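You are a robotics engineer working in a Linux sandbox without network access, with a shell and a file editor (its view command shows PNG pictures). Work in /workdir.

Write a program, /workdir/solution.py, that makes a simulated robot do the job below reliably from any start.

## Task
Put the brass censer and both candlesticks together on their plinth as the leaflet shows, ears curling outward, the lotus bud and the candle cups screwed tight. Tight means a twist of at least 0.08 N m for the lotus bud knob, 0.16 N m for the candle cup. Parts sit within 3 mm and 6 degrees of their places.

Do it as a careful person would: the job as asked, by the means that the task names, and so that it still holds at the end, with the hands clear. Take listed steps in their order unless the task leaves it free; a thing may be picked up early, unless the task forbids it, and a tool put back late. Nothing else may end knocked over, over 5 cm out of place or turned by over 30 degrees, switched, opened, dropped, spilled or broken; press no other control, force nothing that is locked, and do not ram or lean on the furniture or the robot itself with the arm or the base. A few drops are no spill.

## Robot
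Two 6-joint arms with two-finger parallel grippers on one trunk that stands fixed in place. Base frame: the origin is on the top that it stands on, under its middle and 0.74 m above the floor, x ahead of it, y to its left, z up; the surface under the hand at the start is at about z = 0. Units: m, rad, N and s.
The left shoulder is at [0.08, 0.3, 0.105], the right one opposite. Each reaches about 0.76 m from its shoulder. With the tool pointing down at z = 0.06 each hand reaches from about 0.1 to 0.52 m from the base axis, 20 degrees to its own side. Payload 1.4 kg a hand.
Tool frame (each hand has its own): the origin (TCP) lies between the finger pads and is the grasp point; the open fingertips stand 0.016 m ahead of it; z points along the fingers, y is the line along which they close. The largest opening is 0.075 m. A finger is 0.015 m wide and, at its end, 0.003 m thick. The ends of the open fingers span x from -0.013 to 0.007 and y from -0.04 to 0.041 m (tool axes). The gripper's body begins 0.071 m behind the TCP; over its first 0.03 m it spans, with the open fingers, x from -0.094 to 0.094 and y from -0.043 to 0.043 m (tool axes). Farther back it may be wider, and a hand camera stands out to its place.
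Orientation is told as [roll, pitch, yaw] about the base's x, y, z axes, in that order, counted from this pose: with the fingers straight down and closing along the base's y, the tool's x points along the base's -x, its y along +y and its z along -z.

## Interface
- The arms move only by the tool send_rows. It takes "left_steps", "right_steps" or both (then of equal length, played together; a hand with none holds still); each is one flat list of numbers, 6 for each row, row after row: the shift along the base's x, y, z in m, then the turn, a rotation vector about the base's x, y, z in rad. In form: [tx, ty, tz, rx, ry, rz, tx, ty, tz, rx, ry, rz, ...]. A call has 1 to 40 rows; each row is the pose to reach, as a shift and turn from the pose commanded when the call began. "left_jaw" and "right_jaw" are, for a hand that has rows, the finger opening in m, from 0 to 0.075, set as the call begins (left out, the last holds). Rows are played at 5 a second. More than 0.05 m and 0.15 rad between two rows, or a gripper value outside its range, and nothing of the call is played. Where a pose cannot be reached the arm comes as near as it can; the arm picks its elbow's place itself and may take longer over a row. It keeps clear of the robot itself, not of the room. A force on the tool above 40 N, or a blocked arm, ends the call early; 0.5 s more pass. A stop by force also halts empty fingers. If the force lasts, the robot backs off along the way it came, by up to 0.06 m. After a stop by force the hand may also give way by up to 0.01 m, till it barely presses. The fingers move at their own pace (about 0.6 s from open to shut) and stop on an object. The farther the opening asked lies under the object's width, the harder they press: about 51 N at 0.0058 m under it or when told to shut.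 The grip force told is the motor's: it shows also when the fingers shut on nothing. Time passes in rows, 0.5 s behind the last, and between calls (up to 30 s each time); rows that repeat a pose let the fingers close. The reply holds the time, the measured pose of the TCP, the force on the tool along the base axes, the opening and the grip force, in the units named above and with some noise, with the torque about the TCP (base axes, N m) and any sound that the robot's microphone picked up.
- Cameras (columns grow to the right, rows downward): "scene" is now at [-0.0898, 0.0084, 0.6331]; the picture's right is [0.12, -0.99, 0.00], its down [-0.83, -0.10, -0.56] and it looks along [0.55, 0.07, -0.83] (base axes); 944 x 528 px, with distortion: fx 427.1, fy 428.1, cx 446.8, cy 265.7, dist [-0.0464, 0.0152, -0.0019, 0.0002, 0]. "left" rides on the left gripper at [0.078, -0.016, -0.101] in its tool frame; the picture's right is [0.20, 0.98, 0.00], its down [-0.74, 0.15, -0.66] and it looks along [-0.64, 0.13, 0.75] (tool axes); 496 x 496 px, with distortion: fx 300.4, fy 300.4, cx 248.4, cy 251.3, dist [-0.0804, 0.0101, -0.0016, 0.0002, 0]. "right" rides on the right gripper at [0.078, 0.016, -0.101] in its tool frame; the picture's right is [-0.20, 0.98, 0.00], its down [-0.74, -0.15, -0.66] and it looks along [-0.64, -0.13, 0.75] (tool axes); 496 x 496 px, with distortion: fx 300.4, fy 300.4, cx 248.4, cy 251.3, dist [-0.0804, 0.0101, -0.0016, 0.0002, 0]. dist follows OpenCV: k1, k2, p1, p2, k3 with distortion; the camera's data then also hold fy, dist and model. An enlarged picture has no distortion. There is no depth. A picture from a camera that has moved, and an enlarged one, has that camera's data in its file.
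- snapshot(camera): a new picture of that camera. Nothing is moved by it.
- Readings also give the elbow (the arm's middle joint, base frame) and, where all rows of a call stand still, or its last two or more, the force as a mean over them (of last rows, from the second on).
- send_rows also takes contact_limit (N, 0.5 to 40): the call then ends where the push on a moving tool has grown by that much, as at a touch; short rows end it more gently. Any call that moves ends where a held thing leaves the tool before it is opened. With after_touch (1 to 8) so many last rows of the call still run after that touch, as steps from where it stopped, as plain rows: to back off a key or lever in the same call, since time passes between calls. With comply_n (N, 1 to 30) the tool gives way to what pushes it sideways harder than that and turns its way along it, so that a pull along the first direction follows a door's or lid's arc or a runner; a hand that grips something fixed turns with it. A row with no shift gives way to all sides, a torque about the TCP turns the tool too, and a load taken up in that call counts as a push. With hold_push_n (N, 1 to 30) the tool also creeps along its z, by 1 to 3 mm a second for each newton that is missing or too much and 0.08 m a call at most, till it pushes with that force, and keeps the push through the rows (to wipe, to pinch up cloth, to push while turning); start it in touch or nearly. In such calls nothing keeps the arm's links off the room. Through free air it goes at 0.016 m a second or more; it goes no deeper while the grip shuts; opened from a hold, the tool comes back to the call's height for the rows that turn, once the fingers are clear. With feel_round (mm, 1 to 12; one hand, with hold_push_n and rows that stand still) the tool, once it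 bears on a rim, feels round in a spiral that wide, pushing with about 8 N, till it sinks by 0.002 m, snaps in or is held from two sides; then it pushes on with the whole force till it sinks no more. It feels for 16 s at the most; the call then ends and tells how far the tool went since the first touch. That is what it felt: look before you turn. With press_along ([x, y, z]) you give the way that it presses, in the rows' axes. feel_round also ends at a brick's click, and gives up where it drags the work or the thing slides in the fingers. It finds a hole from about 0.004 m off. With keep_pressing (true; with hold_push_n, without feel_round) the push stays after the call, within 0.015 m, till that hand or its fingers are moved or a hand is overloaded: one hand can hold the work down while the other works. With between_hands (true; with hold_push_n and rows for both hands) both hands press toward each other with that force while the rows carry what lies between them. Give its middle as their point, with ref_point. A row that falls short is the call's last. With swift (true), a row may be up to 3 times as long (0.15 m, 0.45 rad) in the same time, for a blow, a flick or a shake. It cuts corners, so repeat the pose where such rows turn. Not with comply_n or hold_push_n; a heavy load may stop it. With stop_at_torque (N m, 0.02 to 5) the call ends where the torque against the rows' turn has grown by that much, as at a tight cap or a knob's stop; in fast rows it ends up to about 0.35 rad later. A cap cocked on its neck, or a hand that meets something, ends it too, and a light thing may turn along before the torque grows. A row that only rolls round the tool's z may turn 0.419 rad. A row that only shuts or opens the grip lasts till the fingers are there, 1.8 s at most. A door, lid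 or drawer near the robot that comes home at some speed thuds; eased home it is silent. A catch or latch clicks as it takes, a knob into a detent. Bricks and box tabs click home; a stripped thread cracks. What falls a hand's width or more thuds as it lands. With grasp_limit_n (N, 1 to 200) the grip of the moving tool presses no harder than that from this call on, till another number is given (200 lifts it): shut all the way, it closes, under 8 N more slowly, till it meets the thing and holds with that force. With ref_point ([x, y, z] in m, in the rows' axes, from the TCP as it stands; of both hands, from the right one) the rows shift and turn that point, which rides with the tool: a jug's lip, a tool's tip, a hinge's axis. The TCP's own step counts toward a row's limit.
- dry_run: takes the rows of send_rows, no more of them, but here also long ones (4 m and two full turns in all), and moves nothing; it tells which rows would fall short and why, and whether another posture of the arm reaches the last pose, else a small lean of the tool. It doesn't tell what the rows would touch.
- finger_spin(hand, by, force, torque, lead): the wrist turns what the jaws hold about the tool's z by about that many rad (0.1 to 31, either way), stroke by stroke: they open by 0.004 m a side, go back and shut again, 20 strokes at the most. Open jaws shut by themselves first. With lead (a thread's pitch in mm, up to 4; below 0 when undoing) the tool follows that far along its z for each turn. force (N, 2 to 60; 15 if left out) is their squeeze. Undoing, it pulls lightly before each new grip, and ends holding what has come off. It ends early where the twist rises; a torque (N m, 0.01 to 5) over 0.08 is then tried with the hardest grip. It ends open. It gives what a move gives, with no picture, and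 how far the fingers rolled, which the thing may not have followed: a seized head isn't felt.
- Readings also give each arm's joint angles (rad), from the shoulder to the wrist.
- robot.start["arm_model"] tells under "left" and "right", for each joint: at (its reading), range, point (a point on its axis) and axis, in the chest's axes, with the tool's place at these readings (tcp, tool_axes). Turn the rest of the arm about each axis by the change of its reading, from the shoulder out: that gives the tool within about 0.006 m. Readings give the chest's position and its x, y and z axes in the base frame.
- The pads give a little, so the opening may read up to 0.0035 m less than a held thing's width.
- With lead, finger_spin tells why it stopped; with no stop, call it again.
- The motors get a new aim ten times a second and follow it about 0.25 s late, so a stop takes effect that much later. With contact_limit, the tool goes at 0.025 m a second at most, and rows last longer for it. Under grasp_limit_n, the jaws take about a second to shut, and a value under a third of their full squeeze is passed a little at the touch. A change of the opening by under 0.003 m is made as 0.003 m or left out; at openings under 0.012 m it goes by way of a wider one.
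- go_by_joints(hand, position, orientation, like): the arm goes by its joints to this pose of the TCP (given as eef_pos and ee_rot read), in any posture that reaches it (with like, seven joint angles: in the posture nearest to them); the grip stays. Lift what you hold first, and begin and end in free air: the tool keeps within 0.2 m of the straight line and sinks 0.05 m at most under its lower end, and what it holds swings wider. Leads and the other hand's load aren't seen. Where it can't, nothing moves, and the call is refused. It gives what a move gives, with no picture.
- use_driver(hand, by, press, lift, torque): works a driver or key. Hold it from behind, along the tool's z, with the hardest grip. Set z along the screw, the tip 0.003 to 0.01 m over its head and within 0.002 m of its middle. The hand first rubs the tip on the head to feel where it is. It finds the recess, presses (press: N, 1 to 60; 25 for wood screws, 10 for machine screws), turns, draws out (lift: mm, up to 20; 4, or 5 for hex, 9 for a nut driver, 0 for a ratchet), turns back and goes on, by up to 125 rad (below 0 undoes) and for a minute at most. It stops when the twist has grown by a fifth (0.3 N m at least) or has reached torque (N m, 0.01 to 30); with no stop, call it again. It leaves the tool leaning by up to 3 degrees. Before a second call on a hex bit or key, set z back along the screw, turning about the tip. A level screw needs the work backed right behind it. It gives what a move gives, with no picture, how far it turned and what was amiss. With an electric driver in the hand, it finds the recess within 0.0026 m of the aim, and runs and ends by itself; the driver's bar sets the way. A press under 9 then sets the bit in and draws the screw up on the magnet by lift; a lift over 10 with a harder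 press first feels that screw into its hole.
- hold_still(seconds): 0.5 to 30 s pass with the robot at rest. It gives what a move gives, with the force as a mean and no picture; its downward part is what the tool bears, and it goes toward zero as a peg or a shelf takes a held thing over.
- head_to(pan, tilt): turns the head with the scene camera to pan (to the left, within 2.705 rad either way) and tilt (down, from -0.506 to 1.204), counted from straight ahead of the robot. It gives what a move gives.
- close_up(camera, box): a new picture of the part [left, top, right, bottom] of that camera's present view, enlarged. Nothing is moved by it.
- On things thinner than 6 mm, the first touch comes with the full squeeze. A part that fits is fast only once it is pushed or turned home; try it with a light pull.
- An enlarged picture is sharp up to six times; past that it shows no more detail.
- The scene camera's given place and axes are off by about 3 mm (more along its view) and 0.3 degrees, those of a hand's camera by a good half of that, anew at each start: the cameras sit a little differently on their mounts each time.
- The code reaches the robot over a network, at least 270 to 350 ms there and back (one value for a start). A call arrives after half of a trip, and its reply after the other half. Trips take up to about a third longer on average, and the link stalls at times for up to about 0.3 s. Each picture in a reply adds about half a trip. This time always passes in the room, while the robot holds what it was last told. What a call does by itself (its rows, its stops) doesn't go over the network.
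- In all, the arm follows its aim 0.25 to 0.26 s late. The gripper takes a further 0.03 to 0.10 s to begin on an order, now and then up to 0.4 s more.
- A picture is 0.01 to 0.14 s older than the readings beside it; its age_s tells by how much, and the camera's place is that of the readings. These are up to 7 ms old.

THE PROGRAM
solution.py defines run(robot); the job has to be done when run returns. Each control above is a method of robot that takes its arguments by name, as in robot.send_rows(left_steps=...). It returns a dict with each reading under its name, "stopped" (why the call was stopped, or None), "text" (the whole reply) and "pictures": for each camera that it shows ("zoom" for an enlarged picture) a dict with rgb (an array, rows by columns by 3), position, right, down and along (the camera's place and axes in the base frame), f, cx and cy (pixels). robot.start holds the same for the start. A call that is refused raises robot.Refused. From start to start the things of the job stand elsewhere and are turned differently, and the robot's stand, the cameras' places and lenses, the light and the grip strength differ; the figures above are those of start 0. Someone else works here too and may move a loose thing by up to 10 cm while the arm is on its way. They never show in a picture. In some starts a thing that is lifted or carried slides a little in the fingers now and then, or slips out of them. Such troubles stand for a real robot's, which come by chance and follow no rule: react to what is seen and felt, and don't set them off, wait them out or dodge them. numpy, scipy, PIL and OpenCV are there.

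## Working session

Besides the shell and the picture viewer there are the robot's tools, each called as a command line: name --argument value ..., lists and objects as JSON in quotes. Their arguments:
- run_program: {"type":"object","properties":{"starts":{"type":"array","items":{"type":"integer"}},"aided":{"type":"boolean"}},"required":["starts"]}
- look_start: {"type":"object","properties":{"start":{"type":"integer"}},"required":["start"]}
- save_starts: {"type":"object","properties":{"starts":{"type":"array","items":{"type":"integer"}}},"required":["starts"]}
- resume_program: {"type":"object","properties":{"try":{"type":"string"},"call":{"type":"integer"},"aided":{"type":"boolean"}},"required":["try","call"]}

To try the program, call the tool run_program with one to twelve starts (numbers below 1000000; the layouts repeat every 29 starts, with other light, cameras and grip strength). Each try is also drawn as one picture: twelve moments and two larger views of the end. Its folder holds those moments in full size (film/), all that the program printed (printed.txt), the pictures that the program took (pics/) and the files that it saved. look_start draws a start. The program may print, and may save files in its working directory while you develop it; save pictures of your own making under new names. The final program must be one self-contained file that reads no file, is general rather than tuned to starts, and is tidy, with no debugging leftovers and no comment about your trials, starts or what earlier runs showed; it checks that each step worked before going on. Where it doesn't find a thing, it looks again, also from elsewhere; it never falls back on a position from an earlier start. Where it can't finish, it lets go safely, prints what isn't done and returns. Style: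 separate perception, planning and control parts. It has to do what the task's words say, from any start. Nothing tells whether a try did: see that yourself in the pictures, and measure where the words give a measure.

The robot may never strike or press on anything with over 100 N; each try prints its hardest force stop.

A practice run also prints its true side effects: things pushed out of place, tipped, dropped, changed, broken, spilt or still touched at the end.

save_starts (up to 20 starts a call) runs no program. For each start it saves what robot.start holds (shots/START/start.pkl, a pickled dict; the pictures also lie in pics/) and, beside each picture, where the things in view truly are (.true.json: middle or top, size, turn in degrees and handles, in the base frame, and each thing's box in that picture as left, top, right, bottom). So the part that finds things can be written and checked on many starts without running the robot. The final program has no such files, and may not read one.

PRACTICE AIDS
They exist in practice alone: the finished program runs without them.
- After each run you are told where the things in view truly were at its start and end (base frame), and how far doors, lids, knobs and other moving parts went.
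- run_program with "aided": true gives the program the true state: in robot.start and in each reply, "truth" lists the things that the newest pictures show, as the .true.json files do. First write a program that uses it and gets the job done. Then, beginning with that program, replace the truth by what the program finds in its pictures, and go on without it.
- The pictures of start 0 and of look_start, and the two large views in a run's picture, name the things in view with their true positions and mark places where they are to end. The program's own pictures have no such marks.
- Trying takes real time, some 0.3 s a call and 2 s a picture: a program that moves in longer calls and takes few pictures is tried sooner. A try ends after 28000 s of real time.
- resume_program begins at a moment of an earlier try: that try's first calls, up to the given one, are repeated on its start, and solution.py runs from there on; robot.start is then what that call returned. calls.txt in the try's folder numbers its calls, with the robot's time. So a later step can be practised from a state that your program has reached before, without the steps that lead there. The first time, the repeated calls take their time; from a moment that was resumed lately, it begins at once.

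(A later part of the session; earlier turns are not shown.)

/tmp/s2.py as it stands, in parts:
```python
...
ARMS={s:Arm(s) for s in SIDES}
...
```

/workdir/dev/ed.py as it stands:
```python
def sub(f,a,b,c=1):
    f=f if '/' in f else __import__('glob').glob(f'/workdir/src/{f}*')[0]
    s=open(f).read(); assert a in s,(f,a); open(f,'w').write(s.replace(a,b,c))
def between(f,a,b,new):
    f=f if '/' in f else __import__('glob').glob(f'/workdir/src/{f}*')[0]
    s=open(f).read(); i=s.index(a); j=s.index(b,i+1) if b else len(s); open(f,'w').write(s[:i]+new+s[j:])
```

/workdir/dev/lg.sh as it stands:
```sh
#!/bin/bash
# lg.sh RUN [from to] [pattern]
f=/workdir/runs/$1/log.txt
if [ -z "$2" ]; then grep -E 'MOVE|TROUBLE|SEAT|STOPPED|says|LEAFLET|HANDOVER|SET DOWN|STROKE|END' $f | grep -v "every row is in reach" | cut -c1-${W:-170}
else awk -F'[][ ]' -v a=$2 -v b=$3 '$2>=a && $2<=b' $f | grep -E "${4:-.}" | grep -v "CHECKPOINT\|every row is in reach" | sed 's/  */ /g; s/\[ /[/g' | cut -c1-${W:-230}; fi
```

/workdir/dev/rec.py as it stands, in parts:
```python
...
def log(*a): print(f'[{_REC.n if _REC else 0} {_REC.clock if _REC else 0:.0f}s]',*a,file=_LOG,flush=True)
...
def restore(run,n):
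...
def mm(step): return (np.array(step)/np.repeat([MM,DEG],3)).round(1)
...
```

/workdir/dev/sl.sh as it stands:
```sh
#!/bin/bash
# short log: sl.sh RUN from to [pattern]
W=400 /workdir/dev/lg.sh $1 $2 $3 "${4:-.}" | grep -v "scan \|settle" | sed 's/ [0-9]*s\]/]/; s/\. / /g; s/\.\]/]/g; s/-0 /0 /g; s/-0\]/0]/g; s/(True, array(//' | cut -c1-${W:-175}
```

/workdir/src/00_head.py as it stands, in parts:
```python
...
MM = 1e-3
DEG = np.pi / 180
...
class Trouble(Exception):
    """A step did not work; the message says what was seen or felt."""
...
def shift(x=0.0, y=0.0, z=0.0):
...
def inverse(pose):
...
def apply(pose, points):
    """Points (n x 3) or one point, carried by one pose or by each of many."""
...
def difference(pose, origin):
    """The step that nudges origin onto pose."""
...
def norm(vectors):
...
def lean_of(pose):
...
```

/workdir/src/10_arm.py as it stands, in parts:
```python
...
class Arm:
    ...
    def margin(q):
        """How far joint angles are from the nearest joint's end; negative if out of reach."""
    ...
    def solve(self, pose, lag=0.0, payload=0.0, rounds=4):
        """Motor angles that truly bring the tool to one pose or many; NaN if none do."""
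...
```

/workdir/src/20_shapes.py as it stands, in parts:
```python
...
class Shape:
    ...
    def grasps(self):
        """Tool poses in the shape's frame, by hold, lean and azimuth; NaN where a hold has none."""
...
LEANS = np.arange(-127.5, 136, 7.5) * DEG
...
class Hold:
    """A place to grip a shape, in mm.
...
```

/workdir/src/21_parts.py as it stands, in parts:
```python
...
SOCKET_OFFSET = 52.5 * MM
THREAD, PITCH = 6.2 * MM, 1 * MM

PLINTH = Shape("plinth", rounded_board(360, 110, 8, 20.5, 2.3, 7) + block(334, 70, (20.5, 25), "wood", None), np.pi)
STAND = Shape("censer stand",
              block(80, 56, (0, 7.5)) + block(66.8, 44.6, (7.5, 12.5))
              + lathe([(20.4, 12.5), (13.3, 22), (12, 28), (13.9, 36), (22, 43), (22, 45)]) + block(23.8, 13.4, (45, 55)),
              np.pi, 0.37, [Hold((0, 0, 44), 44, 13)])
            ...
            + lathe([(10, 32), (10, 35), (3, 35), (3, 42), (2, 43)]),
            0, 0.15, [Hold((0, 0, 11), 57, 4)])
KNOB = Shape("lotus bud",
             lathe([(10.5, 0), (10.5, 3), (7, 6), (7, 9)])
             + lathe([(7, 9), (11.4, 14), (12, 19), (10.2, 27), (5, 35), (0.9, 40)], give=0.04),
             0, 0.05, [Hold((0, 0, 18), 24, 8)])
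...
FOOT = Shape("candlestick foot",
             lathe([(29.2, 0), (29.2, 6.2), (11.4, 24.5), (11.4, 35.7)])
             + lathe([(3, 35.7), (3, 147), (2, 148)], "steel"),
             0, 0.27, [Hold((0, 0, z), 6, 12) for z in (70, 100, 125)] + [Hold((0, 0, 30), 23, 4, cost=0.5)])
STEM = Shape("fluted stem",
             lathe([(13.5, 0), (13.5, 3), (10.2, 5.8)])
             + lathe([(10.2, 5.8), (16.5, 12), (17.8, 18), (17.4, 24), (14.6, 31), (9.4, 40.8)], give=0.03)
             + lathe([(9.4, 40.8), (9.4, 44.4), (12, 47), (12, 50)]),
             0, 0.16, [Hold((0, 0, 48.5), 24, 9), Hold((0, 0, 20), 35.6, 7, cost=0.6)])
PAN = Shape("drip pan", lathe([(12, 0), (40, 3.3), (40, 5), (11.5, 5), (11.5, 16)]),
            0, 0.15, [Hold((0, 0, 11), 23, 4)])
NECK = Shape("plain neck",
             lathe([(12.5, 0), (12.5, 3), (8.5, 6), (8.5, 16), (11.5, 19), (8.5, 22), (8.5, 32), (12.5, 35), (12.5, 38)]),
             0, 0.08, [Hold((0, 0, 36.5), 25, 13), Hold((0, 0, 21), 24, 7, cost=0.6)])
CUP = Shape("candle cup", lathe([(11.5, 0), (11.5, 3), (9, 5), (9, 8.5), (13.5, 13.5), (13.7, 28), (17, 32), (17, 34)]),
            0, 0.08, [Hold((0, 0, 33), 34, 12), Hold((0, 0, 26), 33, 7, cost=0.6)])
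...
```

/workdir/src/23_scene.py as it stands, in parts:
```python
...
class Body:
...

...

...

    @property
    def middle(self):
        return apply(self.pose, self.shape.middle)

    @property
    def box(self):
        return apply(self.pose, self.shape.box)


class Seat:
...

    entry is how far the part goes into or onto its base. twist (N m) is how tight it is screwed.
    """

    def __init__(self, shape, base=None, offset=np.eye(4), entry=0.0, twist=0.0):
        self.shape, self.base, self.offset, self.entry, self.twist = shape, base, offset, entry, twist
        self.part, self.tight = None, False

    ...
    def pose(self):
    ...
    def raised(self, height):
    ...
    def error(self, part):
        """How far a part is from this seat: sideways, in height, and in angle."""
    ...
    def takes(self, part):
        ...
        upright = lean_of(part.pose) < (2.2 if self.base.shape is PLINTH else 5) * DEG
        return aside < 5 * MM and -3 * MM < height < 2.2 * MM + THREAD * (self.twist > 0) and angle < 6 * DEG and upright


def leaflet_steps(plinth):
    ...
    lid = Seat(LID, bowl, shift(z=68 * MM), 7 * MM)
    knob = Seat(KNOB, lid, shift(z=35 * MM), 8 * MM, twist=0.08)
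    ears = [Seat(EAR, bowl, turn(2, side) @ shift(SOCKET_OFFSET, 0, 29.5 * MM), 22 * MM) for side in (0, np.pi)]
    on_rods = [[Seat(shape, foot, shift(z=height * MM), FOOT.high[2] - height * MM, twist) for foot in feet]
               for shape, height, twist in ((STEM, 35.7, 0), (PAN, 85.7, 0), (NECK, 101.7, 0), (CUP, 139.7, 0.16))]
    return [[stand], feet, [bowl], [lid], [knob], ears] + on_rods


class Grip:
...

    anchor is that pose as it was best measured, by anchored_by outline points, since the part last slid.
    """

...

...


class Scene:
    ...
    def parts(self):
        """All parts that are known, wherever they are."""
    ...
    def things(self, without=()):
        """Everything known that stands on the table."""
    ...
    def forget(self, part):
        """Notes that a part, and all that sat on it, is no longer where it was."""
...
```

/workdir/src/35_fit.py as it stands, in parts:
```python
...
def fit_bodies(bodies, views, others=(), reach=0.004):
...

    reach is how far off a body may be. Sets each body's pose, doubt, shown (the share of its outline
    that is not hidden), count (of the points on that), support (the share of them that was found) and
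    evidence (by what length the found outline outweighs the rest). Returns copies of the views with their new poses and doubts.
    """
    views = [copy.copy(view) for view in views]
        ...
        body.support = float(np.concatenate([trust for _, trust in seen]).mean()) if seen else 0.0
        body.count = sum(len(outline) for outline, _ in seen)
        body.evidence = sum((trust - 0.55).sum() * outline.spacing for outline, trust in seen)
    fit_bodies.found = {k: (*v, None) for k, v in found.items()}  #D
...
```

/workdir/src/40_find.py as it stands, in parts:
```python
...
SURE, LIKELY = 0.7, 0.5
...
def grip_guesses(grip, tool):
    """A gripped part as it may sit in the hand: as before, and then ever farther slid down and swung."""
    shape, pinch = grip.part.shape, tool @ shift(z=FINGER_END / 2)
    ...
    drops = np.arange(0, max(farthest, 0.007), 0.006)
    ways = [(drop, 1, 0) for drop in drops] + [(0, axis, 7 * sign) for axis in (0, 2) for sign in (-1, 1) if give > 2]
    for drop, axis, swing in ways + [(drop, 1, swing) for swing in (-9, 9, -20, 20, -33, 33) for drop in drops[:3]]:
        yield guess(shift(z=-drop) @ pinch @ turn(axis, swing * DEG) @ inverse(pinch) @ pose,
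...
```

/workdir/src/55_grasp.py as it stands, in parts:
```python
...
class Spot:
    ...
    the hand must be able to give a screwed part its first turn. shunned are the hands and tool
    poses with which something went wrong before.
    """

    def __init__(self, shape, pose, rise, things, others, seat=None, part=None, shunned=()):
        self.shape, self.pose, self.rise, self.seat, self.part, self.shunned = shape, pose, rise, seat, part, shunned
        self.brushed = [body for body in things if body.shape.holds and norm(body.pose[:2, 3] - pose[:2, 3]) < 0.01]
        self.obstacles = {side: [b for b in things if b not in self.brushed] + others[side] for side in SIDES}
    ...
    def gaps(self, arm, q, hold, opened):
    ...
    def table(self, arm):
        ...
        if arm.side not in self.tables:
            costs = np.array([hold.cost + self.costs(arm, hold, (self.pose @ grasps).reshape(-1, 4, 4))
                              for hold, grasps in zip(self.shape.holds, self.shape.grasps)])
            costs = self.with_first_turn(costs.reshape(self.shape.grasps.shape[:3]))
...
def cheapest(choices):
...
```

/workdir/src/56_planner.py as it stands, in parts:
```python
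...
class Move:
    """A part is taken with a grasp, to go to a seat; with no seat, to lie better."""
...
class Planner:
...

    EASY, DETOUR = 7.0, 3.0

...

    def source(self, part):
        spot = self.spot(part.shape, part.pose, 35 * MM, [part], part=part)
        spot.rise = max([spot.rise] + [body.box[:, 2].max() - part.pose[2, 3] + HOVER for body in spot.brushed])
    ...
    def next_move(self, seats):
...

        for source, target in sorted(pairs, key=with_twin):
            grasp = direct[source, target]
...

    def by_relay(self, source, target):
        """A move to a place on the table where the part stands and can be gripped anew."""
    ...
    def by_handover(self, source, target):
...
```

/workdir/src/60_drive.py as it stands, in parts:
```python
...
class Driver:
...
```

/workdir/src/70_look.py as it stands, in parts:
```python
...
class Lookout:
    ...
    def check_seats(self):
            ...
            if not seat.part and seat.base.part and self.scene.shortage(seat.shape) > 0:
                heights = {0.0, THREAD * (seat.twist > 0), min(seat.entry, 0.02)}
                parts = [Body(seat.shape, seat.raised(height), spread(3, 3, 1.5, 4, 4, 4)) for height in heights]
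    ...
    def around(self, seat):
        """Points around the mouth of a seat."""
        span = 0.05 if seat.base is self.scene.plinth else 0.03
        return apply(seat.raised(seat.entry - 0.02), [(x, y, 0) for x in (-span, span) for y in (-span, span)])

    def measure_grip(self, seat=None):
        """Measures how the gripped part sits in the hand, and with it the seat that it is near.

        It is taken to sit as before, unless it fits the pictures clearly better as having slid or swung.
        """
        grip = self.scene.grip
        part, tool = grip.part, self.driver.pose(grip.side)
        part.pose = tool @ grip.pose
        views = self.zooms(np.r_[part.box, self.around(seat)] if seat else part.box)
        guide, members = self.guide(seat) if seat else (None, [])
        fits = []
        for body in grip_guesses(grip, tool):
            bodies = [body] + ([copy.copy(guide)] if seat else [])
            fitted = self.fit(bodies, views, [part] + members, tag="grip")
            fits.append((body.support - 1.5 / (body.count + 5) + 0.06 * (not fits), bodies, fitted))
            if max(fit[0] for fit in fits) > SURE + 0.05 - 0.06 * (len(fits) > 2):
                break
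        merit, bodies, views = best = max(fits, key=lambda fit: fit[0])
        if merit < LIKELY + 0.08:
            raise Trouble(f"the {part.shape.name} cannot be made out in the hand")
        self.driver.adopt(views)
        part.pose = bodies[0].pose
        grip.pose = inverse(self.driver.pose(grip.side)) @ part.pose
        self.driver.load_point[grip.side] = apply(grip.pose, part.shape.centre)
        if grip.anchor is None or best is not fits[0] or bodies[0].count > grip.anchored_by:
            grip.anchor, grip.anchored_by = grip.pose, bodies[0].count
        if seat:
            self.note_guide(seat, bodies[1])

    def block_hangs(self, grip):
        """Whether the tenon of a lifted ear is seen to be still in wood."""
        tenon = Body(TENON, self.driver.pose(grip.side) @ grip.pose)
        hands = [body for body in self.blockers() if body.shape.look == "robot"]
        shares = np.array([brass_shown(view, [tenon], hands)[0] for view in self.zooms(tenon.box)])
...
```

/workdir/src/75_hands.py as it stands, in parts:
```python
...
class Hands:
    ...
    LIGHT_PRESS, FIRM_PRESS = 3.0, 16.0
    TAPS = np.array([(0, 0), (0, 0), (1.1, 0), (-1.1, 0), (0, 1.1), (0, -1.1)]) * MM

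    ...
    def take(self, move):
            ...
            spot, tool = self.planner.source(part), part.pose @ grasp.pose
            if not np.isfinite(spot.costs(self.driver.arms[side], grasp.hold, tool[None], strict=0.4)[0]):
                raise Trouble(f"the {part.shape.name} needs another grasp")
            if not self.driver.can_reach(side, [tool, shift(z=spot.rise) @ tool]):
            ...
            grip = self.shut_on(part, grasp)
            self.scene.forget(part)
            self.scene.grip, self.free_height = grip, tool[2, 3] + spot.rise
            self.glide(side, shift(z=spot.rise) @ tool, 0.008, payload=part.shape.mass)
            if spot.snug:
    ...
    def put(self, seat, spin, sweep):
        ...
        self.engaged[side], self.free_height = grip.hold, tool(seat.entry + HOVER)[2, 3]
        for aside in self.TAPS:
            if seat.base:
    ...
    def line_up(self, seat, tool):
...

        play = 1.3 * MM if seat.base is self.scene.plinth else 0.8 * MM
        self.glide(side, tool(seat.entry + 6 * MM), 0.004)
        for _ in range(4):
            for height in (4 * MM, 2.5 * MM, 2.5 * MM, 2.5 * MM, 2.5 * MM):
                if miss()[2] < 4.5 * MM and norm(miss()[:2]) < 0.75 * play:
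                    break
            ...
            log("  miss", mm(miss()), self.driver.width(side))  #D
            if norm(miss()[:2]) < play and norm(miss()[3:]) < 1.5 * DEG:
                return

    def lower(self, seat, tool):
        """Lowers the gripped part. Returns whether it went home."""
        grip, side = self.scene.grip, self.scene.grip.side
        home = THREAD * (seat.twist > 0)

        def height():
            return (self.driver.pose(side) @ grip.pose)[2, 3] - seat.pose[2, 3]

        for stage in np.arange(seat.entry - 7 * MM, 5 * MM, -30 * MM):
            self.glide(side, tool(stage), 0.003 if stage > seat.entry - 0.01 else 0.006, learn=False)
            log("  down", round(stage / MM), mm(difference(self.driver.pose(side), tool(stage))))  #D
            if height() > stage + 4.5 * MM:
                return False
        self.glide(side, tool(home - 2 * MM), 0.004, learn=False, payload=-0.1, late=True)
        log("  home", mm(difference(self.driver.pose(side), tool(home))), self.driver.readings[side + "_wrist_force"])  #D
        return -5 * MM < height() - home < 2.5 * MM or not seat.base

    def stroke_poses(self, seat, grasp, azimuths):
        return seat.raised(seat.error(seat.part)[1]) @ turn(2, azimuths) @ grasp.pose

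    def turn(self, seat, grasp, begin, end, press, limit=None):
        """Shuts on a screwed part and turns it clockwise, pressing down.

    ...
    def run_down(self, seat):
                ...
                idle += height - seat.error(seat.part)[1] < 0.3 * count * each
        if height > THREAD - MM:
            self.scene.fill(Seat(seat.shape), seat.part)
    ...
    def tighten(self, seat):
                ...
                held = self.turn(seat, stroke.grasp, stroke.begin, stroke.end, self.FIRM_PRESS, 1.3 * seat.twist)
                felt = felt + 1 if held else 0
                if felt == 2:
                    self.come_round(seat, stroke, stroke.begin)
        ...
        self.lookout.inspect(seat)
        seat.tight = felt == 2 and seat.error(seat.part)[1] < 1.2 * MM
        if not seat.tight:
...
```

```bash
cd /workdir; cat dev/plan_test.py | head -50; cat > /tmp/s9.py <<'E'
exec(open('/workdir/dev/plan_ck.py').read().split("if __name__")[0])
exec('def parts_gaps'+open('/tmp/s2.py').read().split('def parts_gaps')[1].split('def angles')[0])
job=restore('023_start13',324); sc=job.scene; ARMS=job.driver.arms
p=[p for p in sc.loose if p.shape is KNOB][0]; src=job.planner.source(p); hold=KNOB.holds[0]
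print([(b.shape.name,(b.pose[:2,3]-p.pose[:2,3]).round(3)) for b in sc.things([p]) if norm(b.pose[:2,3]-p.pose[:2,3])<0.16])
tools=(p.pose@KNOB.grasps[0]).reshape(-1,4,4)
for side,arm in ARMS.items():
    q=arm.solve(tools); q2=arm.solve(shift(z=0.035)@tools); q3=arm.solve(tools@shift(z=-0.02)); M=np.min([arm.margin(x) for x in(q,q2,q3)],0)
    ok=np.flatnonzero((arm.margin(q)>-0.05)&(tools[:,2,2]<-0.2))
    g=np.array([src.gaps(arm,x[ok],hold,o) for x,o in((q,True),(np.nan_to_num(q2),False),(np.nan_to_num(q3),True))])
    for i in np.argsort(-np.minimum(g.min(0)/0.004,M[ok]/0.035))[:7]:
        k=ok[i]; print(side,round(LEANS[k//24]/DEG),k%24*15,tools[k,:3,2].round(2),q[k].round(2),M[k].round(2),(g[:,i]/MM).round(1))
E
python3 /tmp/s9.py
```

```text
exec(open('/workdir/dev/fit_test.py').read().split("if __name__")[0])
from off import things
ARMS={s:Arm(s) for s in SIDES}
def world(i):
    T=things(i); sc=Scene(); sc.loose=[body_of(t) for t in T if t['name'] in SH]; p=[t for t in T if 'plinth' in t['name']][0]
    for b in sc.loose:
        if b.shape is EAR: b.pose=b.pose@shift(-0.0025)@turn(1,3*DEG); sc.fixtures+=post_under(b)
        if b.shape is KNOB: b.pose=standing(*b.middle[:2],0,np.arctan2(b.pose[1,2],b.pose[0,2]))@(lambda r:turn(2,-np.arctan2(r[1,2],r[0,2]))@r)(usual_rests(KNOB)[0])
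    sc.plinth.part=Body(PLINTH,standing(*p['centre'][:2],0,np.radians(p['yaw'])))
    sc.fixtures.append(Body(Shape('leaflet',plate([(0,0),(160,285),(200,285),(250,0)],500)),shift(0.53,0.1)))
    sc.note_table(); return sc
def lean_deg(g): return round(np.arccos(-g.pose[2,2])/DEG)
if __name__=='__main__':
  for i in map(int,sys.argv[1:]) if sys.argv[1:] else range(29):
    sc=world(i); pl=Planner(ARMS,sc,np.random.default_rng(0)); out=[]; t0=time.time(); n=0
    while (seats:=sc.pending()) and n<30:
        n+=1; sh=seats[0].shape; nm=sh.name.split()[-1]
        def force(seat):
            b=next((b for b in sc.loose if b.shape is sh),None) or Body(sh,None); b.pose=seat.pose; sc.fill(seat,b); seat.tight=True
        if not any(b.shape is sh for b in sc.loose): out.append('?'); force(seats[0]); continue
        try: m=pl.next_move(seats)
        except Trouble as e: out.append(nm.upper()+'!take'); force(seats[0]); continue
        g=m.grasp; tag=f"{nm}:{g.side[0]}{lean_deg(g)}/{g.cost:.0f}"
        if m.seat is None: out.append(nm.upper()+'!plan'); force(seats[0]); continue
        sc.forget(m.part); sc.grip=Grip(g.side,m.part,g.hold,inverse(g.pose))
        sp=pl.target(m.seat).spin_for(ARMS[g.side],sc.grip)
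        if not sp:
            h=pl.handover(sc.grip,m.seat)
            if not h: out.append(tag+'!HAND'); sc.grip=None; m.part.pose=m.seat.pose; sc.fill(m.seat,m.part); continue
            g=h.taking; tag+=f">{g.side[0]}{lean_deg(g)}h{EAR.holds.index(g.hold) if sh is EAR else ''}/{h.cost:.0f}"; sc.grip=Grip(g.side,m.part,g.hold,inverse(g.pose)); sp=pl.target(m.seat).spin_for(ARMS[g.side],sc.grip)
        m.part.pose=m.seat.pose@turn(2,sp[0]); sc.fill(m.seat,m.part)
        if m.seat.base is None: tag+='R'
        if m.seat.twist:
            for P,L in((3,10),(16,5)):
                s=pl.stroke(m.seat,P,L); tag+=f"[{s.grasp.side[0]}{lean_deg(s.grasp)},{(s.begin-s.end)/DEG:.0f}]" if s else '[NONE]'
            m.seat.tight=True
        if g.cost>6 or '[' in tag or 'R' in tag or '>' in tag: out.append(tag)
    print(i,' '.join(out),f'{time.time()-t0:.0f}s',flush=True)
[('fluted stem', array([ 0.031, -0.078])), ('censer ear', array([0.073, 0.037])), ('censer ear', array([0.118, 0.036])), ('ear block', array([0.073, 0.037])), ('ear block', array([0.118, 0.036]))]
left -52 45 [ 0.01 -0.67 -0.75] [1.31 0.91 1.09 0.41 1.4  0.72] 0.96 [ 0.  15.8  5.7]
left -52 60 [-0.1  -0.78 -0.62] [1.25 0.85 1.34 0.07 1.22 0.87] 1.17 [ 0.   2.7 -0.3]
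left -75 75 [-0.53 -0.7  -0.49] [1.15 1.17 0.84 0.4  0.69 0.84] 0.64 [-1. -1. -1.]
left -68 75 [-0.42 -0.77 -0.48] [1.16 1.03 1.15 0.1  0.8  0.95] 0.75 [-1. -1. -1.]
left -60 60 [-0.21 -0.73 -0.65] [1.23 0.95 1.13 0.29 1.1  0.82] 1.02 [-1.   0.7 -1. ]
left -52 75 [-0.18 -0.88 -0.45] [ 1.21  0.87  1.52 -0.3   1.06  1.08] 0.97 [-1. -1. -1.]
left -45 60 [ 0.02 -0.82 -0.57] [ 1.29  0.79  1.5  -0.12  1.34  0.92] 1.14 [-1.3 10.9  0.6]
right -90 15 [-0.1   0.08 -0.99] [-0.36 -0.38  2.56  1.04  1.51  0.47] 0.33 [3.1 5.5 4.3]
right -98 15 [-0.18  0.18 -0.97] [-0.43 -0.23  2.51  1.06  1.46  0.39] 0.31 [1.  9.6 6.9]
right -82 15 [-0.02 -0.02 -1.  ] [-0.27 -0.53  2.61  1.03  1.57  0.55] 0.35 [0.  2.3 0.3]
right -90 0 [ 0.1   0.24 -0.97] [-0.67 -0.48  2.63  1.01  1.29  0.17] 0.36 [-0.   0.9 -0. ]
right -75 15 [ 0.07 -0.12 -0.99] [-0.15 -0.67  2.65  1.03  1.66  0.67] 0.36 [-0.   0.3 -0. ]
right -98 0 [ 0.02  0.34 -0.94] [-0.69 -0.3   2.58  1.03  1.27  0.12] 0.34 [-0.   0.5 -0. ]
right -82 0 [ 0.18  0.14 -0.97] [-0.63 -0.67  2.68  1.01  1.33  0.24] 0.37 [-0.  0. -0.]
```

```bash
cd /workdir; W=150 dev/sl.sh 023_start0 425 557 "turn" | tail -14 | cut -c1-170; echo;  W=190 dev/sl.sh 023_start0 1050 1100 "turn"; echo; W=190 dev/sl.sh 023_start0 1205 1263 "turn" | cut -c1-190
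```

```text
[475] turn 3.0 None 0 -120 0 [-0.4 1 1.8] 0.3 None [-4.9, 2.0, 0.3] [0.06, -0.04, 0.04] 0.0237
[479] turn 3.0 None 0 -120 0 [-0.4 1.3 1.6] 0.2 None [-1.6, 1.1, 1.1] [0.09, 0.02, 0.04] 0.0237
[483] turn 3.0 None 0 -120 0 [-0.1 1 1.1] 0.3 None [-4.0, 2.4, 0.8] [-0.01, 0.08, 0.07] 0.0237
[487] turn 3.0 None 0 -120 0 [0.3 1.3 0.9] 0.6 None [0.2, -1.2, 2.8] [-0.02, -0.07, 0.07] 0.0237
[495] turn 3.0 None 0 -120 0 [-1.7 0.2 1.3] 0.3 None [-3.2, 1.9, 0.6] [0.01, 0.08, 0.04] 0.0235
[499] turn 3.0 None 0 -120 0 [-1.8 0.3 0.8] 0.2 None [-0.8, -0.3, 1.5] [0.05, 0.01, 0.0] 0.0235
[503] turn 3.0 None 0 -120 0 [-1 0.2 -0.7] 0.4 None [-1.3, 0.4, 1.0] [-0.02, -0.05, 0.02] 0.0235
[507] turn 3.0 None 0 -120 0 [-1.5 0.6 -0.3] 0.1 None [-3.2, 0.8, -0.2] [-0.06, -0.02, 0.05] 0.0234
[529] turn 16.0 0.10400000000000001 90 15 0 [2.2 -1.1 1.8] 0.7 None [-0.9, -1.8, 13.4] [-0.1, -0.23, 0.06] 0.0237
[533] turn 16.0 0.10400000000000001 90 15 0 [-0.2 -0.5 0.8] 0.1 None [-0.6, -2.1, 13.9] [0.16, -0.13, 0.01] 0.0235
[538] turn 16.0 0.10400000000000001 90 15 33 [0.9 -0.3 -0.4] 0.8 stopped in row 17 (right hand): the torque grew by the amount asked; the commanded po
[542] turn 16.0 0.10400000000000001 90 15 74 [0.8 -0.1 0 ] 0.4 stopped in row 3 (right hand): the torque grew by the amount asked; the commanded pose 
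[546] turn 16.0 0.10400000000000001 90 15 74 [0.9 1.7 -0.8] 0.6 stopped in row 3 (right hand): the torque grew by the amount asked; the commanded pose
[549] turn 16.0 0.17600000000000002 90 15 1 [0.1 -1 1.2] 0.4 None [-0.3, -2.8, 14.1] [0.02, -0.12, 0.21] 0.0237

[1050] turn 3.0 None 120 15 1 [-0.7 -1.5 0.1] 0.1 None [-1.0, -1.7, 1.8] [-0.11, -0.05, 0.05] 0.0328
[1074] turn 16.0 0.20800000000000002 105 30 0 [0.2 -1.1 2.3] 0.5 None [-2.5, -1.5, 15.2] [-0.12, -0.13, 0.02] 0.0328
[1078] turn 16.0 0.20800000000000002 105 30 2 [0.7 -0.4 0.2] 0.7 None [-0.9, -1.9, 14.2] [0.02, -0.19, 0.2] 0.0328
[1083] turn 16.0 0.20800000000000002 105 30 72 [1.7 2.3 -0.7] 1.2 stopped in row 3 (right hand): the torque grew by the amount asked; the commanded pose is now the measured one [0.4, -0.1, -
[1087] turn 16.0 0.20800000000000002 105 30 72 [2.2 2 -0.8] 1.3 stopped in row 3 (right hand): the torque grew by the amount asked; the commanded pose is now the measured one [0.9, 0.7, 1.6]
[1090] turn 16.0 0.35200000000000004 105 30 1 [0.1 -0.5 1.4] 0.7 None [-0.9, -1.7, 13.3] [-0.03, -0.25, 0.14] 0.0328

[1205] turn 3.0 None 45 -45 0 [-0.7 -1.1 0.1] 0.2 None [-1.4, 0.0, 0.7] [0.02, -0.03, 0.06] 0.033
[1209] turn 3.0 None 45 -45 0 [-0.5 -0.7 0.3] 0.5 None [-2.9, 1.2, -0.3] [-0.09, -0.07, 0.05] 0.033
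[1231] turn 16.0 0.20800000000000002 45 -30 0 [0.1 -0.5 -0.4] 0.1 None [-2.7, 0.0, 14.6] [-0.09, -0.24, 0.05] 0.0329
[1235] turn 16.0 0.20800000000000002 45 -30 0 [0.8 -0.6 -0.7] 0.3 None [-2.1, -0.4, 15.9] [-0.02, -0.12, 0.09] 0.0326
[1239] turn 16.0 0.20800000000000002 45 -30 0 [0.6 -0.4 -1 ] 0.3 None [-3.1, 0.9, 13.9] [-0.09, -0.18, 0.05] 0.0326
[1243] turn 16.0 0.20800000000000002 45 -30 0 [1.4 -1.3 -0.3] 0.2 None [-4.1, 1.8, 13.1] [-0.2, -0.26, 0.18] 0.033
[1248] turn 16.0 0.20800000000000002 45 -30 57 [0.9 -0.1 -0.6] 0.4 stopped in row 8 (left hand): the torque grew by the amount asked; the commanded pose is now the measured one [0.0, -0.2, -
[1252] turn 16.0 0.20800000000000002 45 -30 72 [0.7 -0.1 -0.3] 0.4 stopped in row 3 (left hand): the torque grew by the amount asked; the commanded pose is now the measured one [0.1, 0.0, -0
[1255] turn 16.0 0.35200000000000004 45 -30 1 [0.8 -1.8 -0.1] 0.6 None [-2.5, -0.6, 15.0] [-0.03, -0.08, 0.27] 0.0329
```

```bash
cd /workdir; grep -n "THREAD" src/*.py | cut -c1-170; python3 - <<'E'
exec(open('/workdir/dev/ed.py').read())
# thread length per seat
sub('21','THREAD, PITCH = 6.2 * MM, 1 * MM','PITCH = 1 * MM')
sub('21','0, 0.15, [Hold((0, 0, 11), 57, 4)])','0, 0.15, [Hold((0, 0, 13), 57, 4)])')
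sub('23','''    entry is how far the part goes into or onto its base. twist (N m) is how tight it is screwed.
''','''    entry is how far the part goes into or onto its base, the last of it by a thread, if any.
    twist (N m) is how tight it is screwed.
''')
sub('23','''entry=0.0, twist=0.0):
        self.shape, self.base, self.offset, self.entry, self.twist = shape, base, offset, entry, twist
        self.part, self.tight = None, False''','''entry=0.0, thread=0.0, twist=0.0):
        self.shape, self.base, self.offset, self.entry = shape, base, offset, entry
        self.thread, self.twist = thread, twist
        self.part, self.tight = None, False''')
sub('23','2.2 * MM + THREAD * (self.twist > 0) and','2.2 * MM + self.thread and')
sub('23','8 * MM, twist=0.08)','8 * MM, 6.2 * MM, 0.08)')
sub('23','''FOOT.high[2] - height * MM, twist) for foot in feet]
               for shape, height, twist in ((STEM, 35.7, 0), (PAN, 85.7, 0), (NECK, 101.7, 0), (CUP, 139.7, 0.16))]''',
'''FOOT.high[2] - height * MM, *screw) for foot in feet]
               for shape, height, *screw in ((STEM, 35.7), (PAN, 85.7), (NECK, 101.7), (CUP, 139.7, 4.2 * MM, 0.16))]''')
sub('70','{0.0, THREAD * (seat.twist > 0), min','{0.0, seat.thread, min')
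sub('75','if height > THREAD - MM:','if height > seat.thread - MM:')
between('75','    def lower(self, seat, tool):','    def stroke_poses','''    def lower(self, seat, tool):
        """Lowers the gripped part. Returns whether it went home, or onto its thread."""
        grip, side = self.scene.grip, self.scene.grip.side

        def height():
            return (self.driver.pose(side) @ grip.pose)[2, 3] - seat.pose[2, 3]

        for stage in np.arange(seat.entry - 7 * MM, 5 * MM, -30 * MM):
            self.glide(side, tool(stage), 0.003 if stage > seat.entry - 0.01 else 0.006, learn=False)
            log("  down", round(stage / MM), mm(difference(self.driver.pose(side), tool(stage))))  #D
            if height() > stage + 4.5 * MM:
                return False
        self.glide(side, tool(seat.thread - 2 * MM), 0.004, learn=False, payload=-0.1, late=True)
        log("  home", mm(difference(self.driver.pose(side), tool(seat.thread))), self.driver.readings[side + "_wrist_force"])  #D
        if not seat.base or seat.entry > 20 * MM:
            return not seat.base or -5 * MM < height() < 3.2 * MM
        self.lookout.measure_grip(seat)
        log("  depth", (np.array(seat.error(grip.part)) / [MM, MM, DEG]).round(1), round(lean_of(grip.part.pose) / DEG, 1))  #D
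        corners = apply(inverse(seat.pose) @ grip.part.pose, seat.shape.corners[seat.shape.corners[:, 2] == 0])
        return height() < seat.thread + 1.1 * MM if seat.thread else corners[:, 2].max() < seat.entry - 2 * MM

''')
sub('75','''    TAPS = np.array([(0, 0), (0, 0), (1.1, 0), (-1.1, 0), (0, 1.1), (0, -1.1)]) * MM''','''    TAPS = np.array([(0, 0), (0, 0), (1.4, 0), (-1.4, 0), (0, 1.4), (0, -1.4)])''')
sub('75','''        for aside in self.TAPS:''','''        for aside in self.TAPS * seat.play:''')
sub('75','''        play = 1.3 * MM if seat.base is self.scene.plinth else 0.8 * MM
''','')
sub('75','< 0.75 * play','< 0.75 * seat.play'); sub('75','norm(miss()[:2]) < play','norm(miss()[:2]) < seat.play')
sub('23','''    @property
    def done(self):''','''    @property
    def play(self):
        """How far off a part may be and still go in."""
        return 1.4 * MM if self.base and self.base.shape is PLINTH else 0.8 * MM

    @property
    def done(self):''')
sub('75','''                felt = felt + 1 if held else 0
                if felt == 2:''','''                felt = felt + 1 if held else max(felt - 0.5, 0)
                if felt >= 2:''')
sub('75','seat.tight = felt == 2 and','seat.tight = felt >= 2 and')
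# grip evidence
sub('35','''        body.count = sum(len(outline) for outline, _ in seen)
''','''        body.borne_out = np.concatenate([[]] + [trust for _, trust in seen if trust.mean() > 0.45])
''')
sub('35','''    that is not hidden), count (of the points on that), support (the share of them that was found) and
    evidence (by what length the found outline outweighs the rest). Returns copies of the views with their new poses and doubts.
''','''    that is not hidden), support (the share of that which was found), borne_out (how well each point
    was found, in the views that agree) and evidence (by what length the found outline outweighs the
    rest). Returns copies of the views with their new poses and doubts.
''')
between('70','    def measure_grip(self, seat=None):','    def block_hangs','''    def measure_grip(self, seat=None):
        """Measures how the gripped part sits in the hand, and with it the seat that it is near.

        It is taken to sit as before, unless it fits the pictures clearly better as having slid or
        swung. Away from a seat, pictures that show nothing clear leave it as it was.
        """
        grip = self.scene.grip
        part, tool = grip.part, self.driver.pose(grip.side)
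        part.pose = tool @ grip.pose
        views = self.zooms(np.r_[part.box, self.around(seat)] if seat else part.box)
        guide, members = self.guide(seat) if seat else (None, [])
        fits = []
        for body in grip_guesses(grip, tool):
            bodies = [body] + ([copy.copy(guide)] if seat else [])
            fitted = self.fit(bodies, views, [part] + members, tag="grip")
            fits.append(((body.borne_out - 0.4).sum() * (1 if fits else 1.15) + 2 * (not fits), bodies, fitted))
            merit, bodies, fitted = best = max(fits, key=lambda fit: fit[0])
            if merit > 12 and bodies[0].support > (SURE + 0.03 if len(fits) > 4 else SURE if best is fits[0] else 1):
                break
        if merit < 9 or bodies[0].borne_out.mean() < LIKELY + 0.08:
            if seat:
                raise Trouble(f"the {part.shape.name} cannot be made out in the hand")
            return
        self.driver.adopt(fitted)
        part.pose = bodies[0].pose
        grip.pose = inverse(self.driver.pose(grip.side)) @ part.pose
        self.driver.load_point[grip.side] = apply(grip.pose, part.shape.centre)
        if best is not fits[0] or merit > grip.anchored_by:
            grip.anchor, grip.anchored_by = grip.pose, merit
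        if seat:
            self.note_guide(seat, bodies[1])

''')
sub('23','anchor is that pose as it was best measured, by anchored_by outline points, since the part last slid.','anchor is that pose as it was best measured since the part last slid, and anchored_by how well.')
sub('40','''as before, and then ever farther slid down and swung."""''','''as before, and then ever farther slid and swung."""''')
sub('40','''    ways = [(drop, 1, 0) for drop in drops] + [(0, axis, 7 * sign) for axis in (0, 2) for sign in (-1, 1) if give > 2]
''','''    ways = [(drop, 1, 0) for drop in sorted(np.r_[drops, np.arange(-0.03, 0, 0.006)], key=lambda drop: abs(drop - 0.004))]
    ways += [(0, axis, 7 * sign) for axis in (0, 2) for sign in (-1, 1) if give > 2]
''')
sub('70','''        """Points around the mouth of a seat."""
        span = 0.05 if seat.base is self.scene.plinth else 0.03
        return apply(seat.raised(seat.entry - 0.02), [(x, y, 0) for x in (-span, span) for y in (-span, span)])''',
'''        """Points around the mouth of a seat; on the plinth they take in an end of it."""
        length, width = {STAND: (0.175, 0.05), FOOT: (0.05, 0.05)}.get(seat.shape, (0.03, 0.03))
        return apply(seat.raised(seat.entry - 0.02), [(x, y, 0) for x in (-length, length) for y in (-width, width)])''')
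# planner: relaxed fallback
sub('55','''    poses with which something went wrong before.
    """

    def __init__(self, shape, pose, rise, things, others, seat=None, part=None, shunned=()):
        self.shape, self.pose, self.rise, self.seat, self.part, self.shunned = shape, pose, rise, seat, part, shunned
''','''    poses with which something went wrong before. strict scales the gaps and margins asked for.
    """

    def __init__(self, shape, pose, rise, things, others, seat=None, part=None, shunned=(), strict=1.0):
        self.shape, self.pose, self.rise, self.seat, self.part = shape, pose, rise, seat, part
        self.shunned, self.strict = shunned, strict
''')
sub('55','(self.pose @ grasps).reshape(-1, 4, 4))\n','(self.pose @ grasps).reshape(-1, 4, 4), self.strict)\n')
sub('56','''    def source(self, part):
        spot = self.spot(part.shape, part.pose, 35 * MM, [part], part=part)''','''    def source(self, part, strict=1.0):
        spot = self.spot(part.shape, part.pose, 35 * MM, [part], part=part, strict=strict)''')
between('56','        for source, target in sorted(pairs, key=with_twin):','    def by_relay','''        moves = []
        for source, target in sorted(pairs, key=with_twin):
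            grasp = direct[source, target]
            moves.append(grasp and Move(source.part, grasp, target.seat, grasp.cost))
            if not grasp or grasp.cost > self.EASY:
                moves.append(self.by_relay(source, target))
                if not moves[-1] or moves[-1].cost > self.HARD:
                    moves.append(self.by_handover(source, target))
            if (move := cheapest(moves)) and move.cost < self.HARD:
                return move
        move = cheapest(moves + [self.out_of_a_corner(part, seats) for part in parts])
        if not move:
            raise Trouble(f"no hand can get at the {parts[0].shape.name}")
        return move

    def out_of_a_corner(self, part, seats):
        """A move that only sees to getting hold of a part, however narrowly."""
        source = self.source(part, 0.35)
        grasps = [grasp for arm in self.arms.values() for grasp in source.grasps(arm)]
        seat = min(seats, key=lambda seat: norm(seat.pose[:2, 3] - part.pose[:2, 3]), default=None)
        return cheapest([Move(part, grasp, seat, grasp.cost + self.HARD * (1 + part.times_taken) + self.rng.random())
                         for grasp in grasps])

''')
sub('56','EASY, DETOUR = 7.0, 3.0','EASY, HARD, DETOUR = 7.0, 13.0, 3.0')
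sub('75','tool[None], strict=0.4)[0]):\n                raise Trouble(f"the {part.shape.name} needs','tool[None], strict=0.2)[0]):\n                raise Trouble(f"the {part.shape.name} needs')
sub('75','''            self.scene.forget(part)
            self.scene.grip, self''','''            self.scene.forget(part)
            part.times_taken += 1
            self.scene.grip, self''')
E
sed -n '/^class Body/,/^def /p' src/*.py | head -40; sed -n '/^class Scene/,$p' src/23_scene.py
```

```text
src/21_parts.py:13:THREAD, PITCH = 6.2 * MM, 1 * MM
src/23_scene.py:58:        return aside < 5 * MM and -3 * MM < height < 2.2 * MM + THREAD * (self.twist > 0) and angle < 6 * DEG and upright
src/70_look.py:198:                heights = {0.0, THREAD * (seat.twist > 0), min(seat.entry, 0.02)}
src/75_hands.py:197:        home = THREAD * (seat.twist > 0)
src/75_hands.py:278:        if height > THREAD - MM:
class Body:
    """A shape at a pose, with the covariance of that pose; for a body in a hand, of its pose in that hand."""

    hand = None

    def __init__(self, shape, pose, doubt=None):
        self.shape, self.pose, self.doubt = shape, pose, doubt
        self.shown = self.count = self.support = self.evidence = 0.0

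    @property
    def middle(self):
        return apply(self.pose, self.shape.middle)

    @property
    def box(self):
        return apply(self.pose, self.shape.box)


class Seat:
    """A place for a part: on the part in a base seat, or with no base on the table.

    entry is how far the part goes into or onto its base, the last of it by a thread, if any.
    twist (N m) is how tight it is screwed.
    """

    def __init__(self, shape, base=None, offset=np.eye(4), entry=0.0, thread=0.0, twist=0.0):
        self.shape, self.base, self.offset, self.entry = shape, base, offset, entry
        self.thread, self.twist = thread, twist
        self.part, self.tight = None, False

    @property
    def pose(self):
        return self.raised(0.0)

    def raised(self, height):
        return (self.base.part.pose if self.base else np.eye(4)) @ shift(z=height) @ self.offset

    @property
    def play(self):
        """How far off a part may be and still go in."""
class Scene:
    """What is known of the things on the table."""

    def __init__(self):
        self.plinth = Seat(PLINTH)
        self.steps = leaflet_steps(self.plinth)
        self.seats = sum(self.steps, [])
        self.loose, self.fixtures, self.grip = [], [], None
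        self.table = None

    def note_table(self):
        """Takes the area between the things found and the robot's stand as sure to be table."""
        points = [body.middle[:2] for body in self.things()] + [(0, 0.3), (0, -0.3)]
        self.table = ConvexHull(points).equations

    def parts(self):
        """All parts that are known, wherever they are."""
        return self.loose + [seat.part for seat in self.seats if seat.part] + ([self.grip.part] if self.grip else [])

    def things(self, without=()):
        """Everything known that stands on the table."""
        bodies = self.loose + self.fixtures + [seat.part for seat in [self.plinth] + self.seats if seat.part]
        return [body for body in bodies if body not in without]

    def shortage(self, shape):
        return sum(seat.shape is shape for seat in self.seats) - sum(part.shape is shape for part in self.parts())

    def missing(self):
        return [shape for shape in PARTS if self.shortage(shape) > 0]

    def floor(self):
        """How high a hand has to stay for parts whose places are not known."""
        return max((shape.high[2] for shape in self.missing()), default=0.0)

    def pending(self):
        """The unfinished seats of the first unfinished step."""
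        steps = ([seat for seat in step if not seat.done] for step in self.steps)
        return next((step for step in steps if step), [])

    def stack(self, base):
        """The parts in a seat and on top of it."""
        return [seat.part for seat in [self.plinth] + self.seats if seat.part and seat.rests_on(base)]

    def carry(self, seat, change):
        """Moves a seat's part by a change in the base frame, with the censer or candlestick that it belongs to."""
        root = seat
        while root.base not in (None, self.plinth):
            root = root.base
        for part in self.stack(root):
            part.pose = nudge(part.pose, difference(change @ part.pose, part.pose))

    def fill(self, seat, part):
        """Notes that a part sits in a seat."""
        self.forget(part)
        if seat.base is None:
            self.loose.append(part)
            return
        local = inverse(seat.pose) @ part.pose
        play = local[:2, 3] * (seat.base is self.plinth)
        seat.part, part.pose = part, seat.pose @ standing(*play, max(local[2, 3], 0) * (seat.twist > 0), yaw_of(local))

    def forget(self, part):
        """Notes that a part, and all that sat on it, is no longer where it was."""
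        self.loose = [body for body in self.loose if body is not part]
        if self.grip and self.grip.part is part:
            self.grip = None
        for base in [seat for seat in self.seats if seat.part is part]:
            for seat in self.seats:
                if seat.rests_on(base):
                    seat.part = None
```

```bash
cd /workdir && ls src dev && wc -l src/*.py && grep -n "\.count\b\|times_taken\|borne_out" src/*.py
```

```text
dev:
an.py
an2.py
ba.py
cal_test.py
carve.py
carve_show.py
e1.py
ed.py
few.py
fit_test.py
kin.py
lg.sh
lib.py
mk.sh
mont.py
off.py
ofl.py
plan_ck.py
plan_test.py
r1.py
rec.py
refine.py
s1.py
s2.py
s3.py
selfc.py
servo.py
sl.sh
sv.py
t1.py
t2.py
t3.py
t4.py
t5.py
tour.py

src:
00_head.py
10_arm.py
20_shapes.py
21_parts.py
22_hand.py
23_scene.py
30_view.py
35_fit.py
40_find.py
50_plan.py
55_grasp.py
56_planner.py
60_drive.py
70_look.py
75_hands.py
80_job.py
   125 src/00_head.py
   145 src/10_arm.py
   172 src/20_shapes.py
    64 src/21_parts.py
    57 src/22_hand.py
   164 src/23_scene.py
   293 src/30_view.py
   259 src/35_fit.py
   205 src/40_find.py
   153 src/50_plan.py
   230 src/55_grasp.py
   217 src/56_planner.py
   307 src/60_drive.py
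   354 src/70_look.py
   306 src/75_hands.py
   123 src/80_job.py
  3174 total
src/23_scene.py:12:        self.shown = self.count = self.support = self.evidence = 0.0
src/35_fit.py:181:    that is not hidden), support (the share of that which was found), borne_out (how well each point
src/35_fit.py:254:        body.borne_out = np.concatenate([[]] + [trust for _, trust in seen if trust.mean() > 0.45])
src/56_planner.py:136:        return cheapest([Move(part, grasp, seat, grasp.cost + self.HARD * (1 + part.times_taken) + self.rng.random())
src/70_look.py:289:            fits.append(((body.borne_out - 0.4).sum() * (1 if fits else 1.15) + 2 * (not fits), bodies, fitted))
src/70_look.py:293:        if merit < 9 or bodies[0].borne_out.mean() < LIKELY + 0.08:
src/75_hands.py:90:            part.times_taken += 1
```

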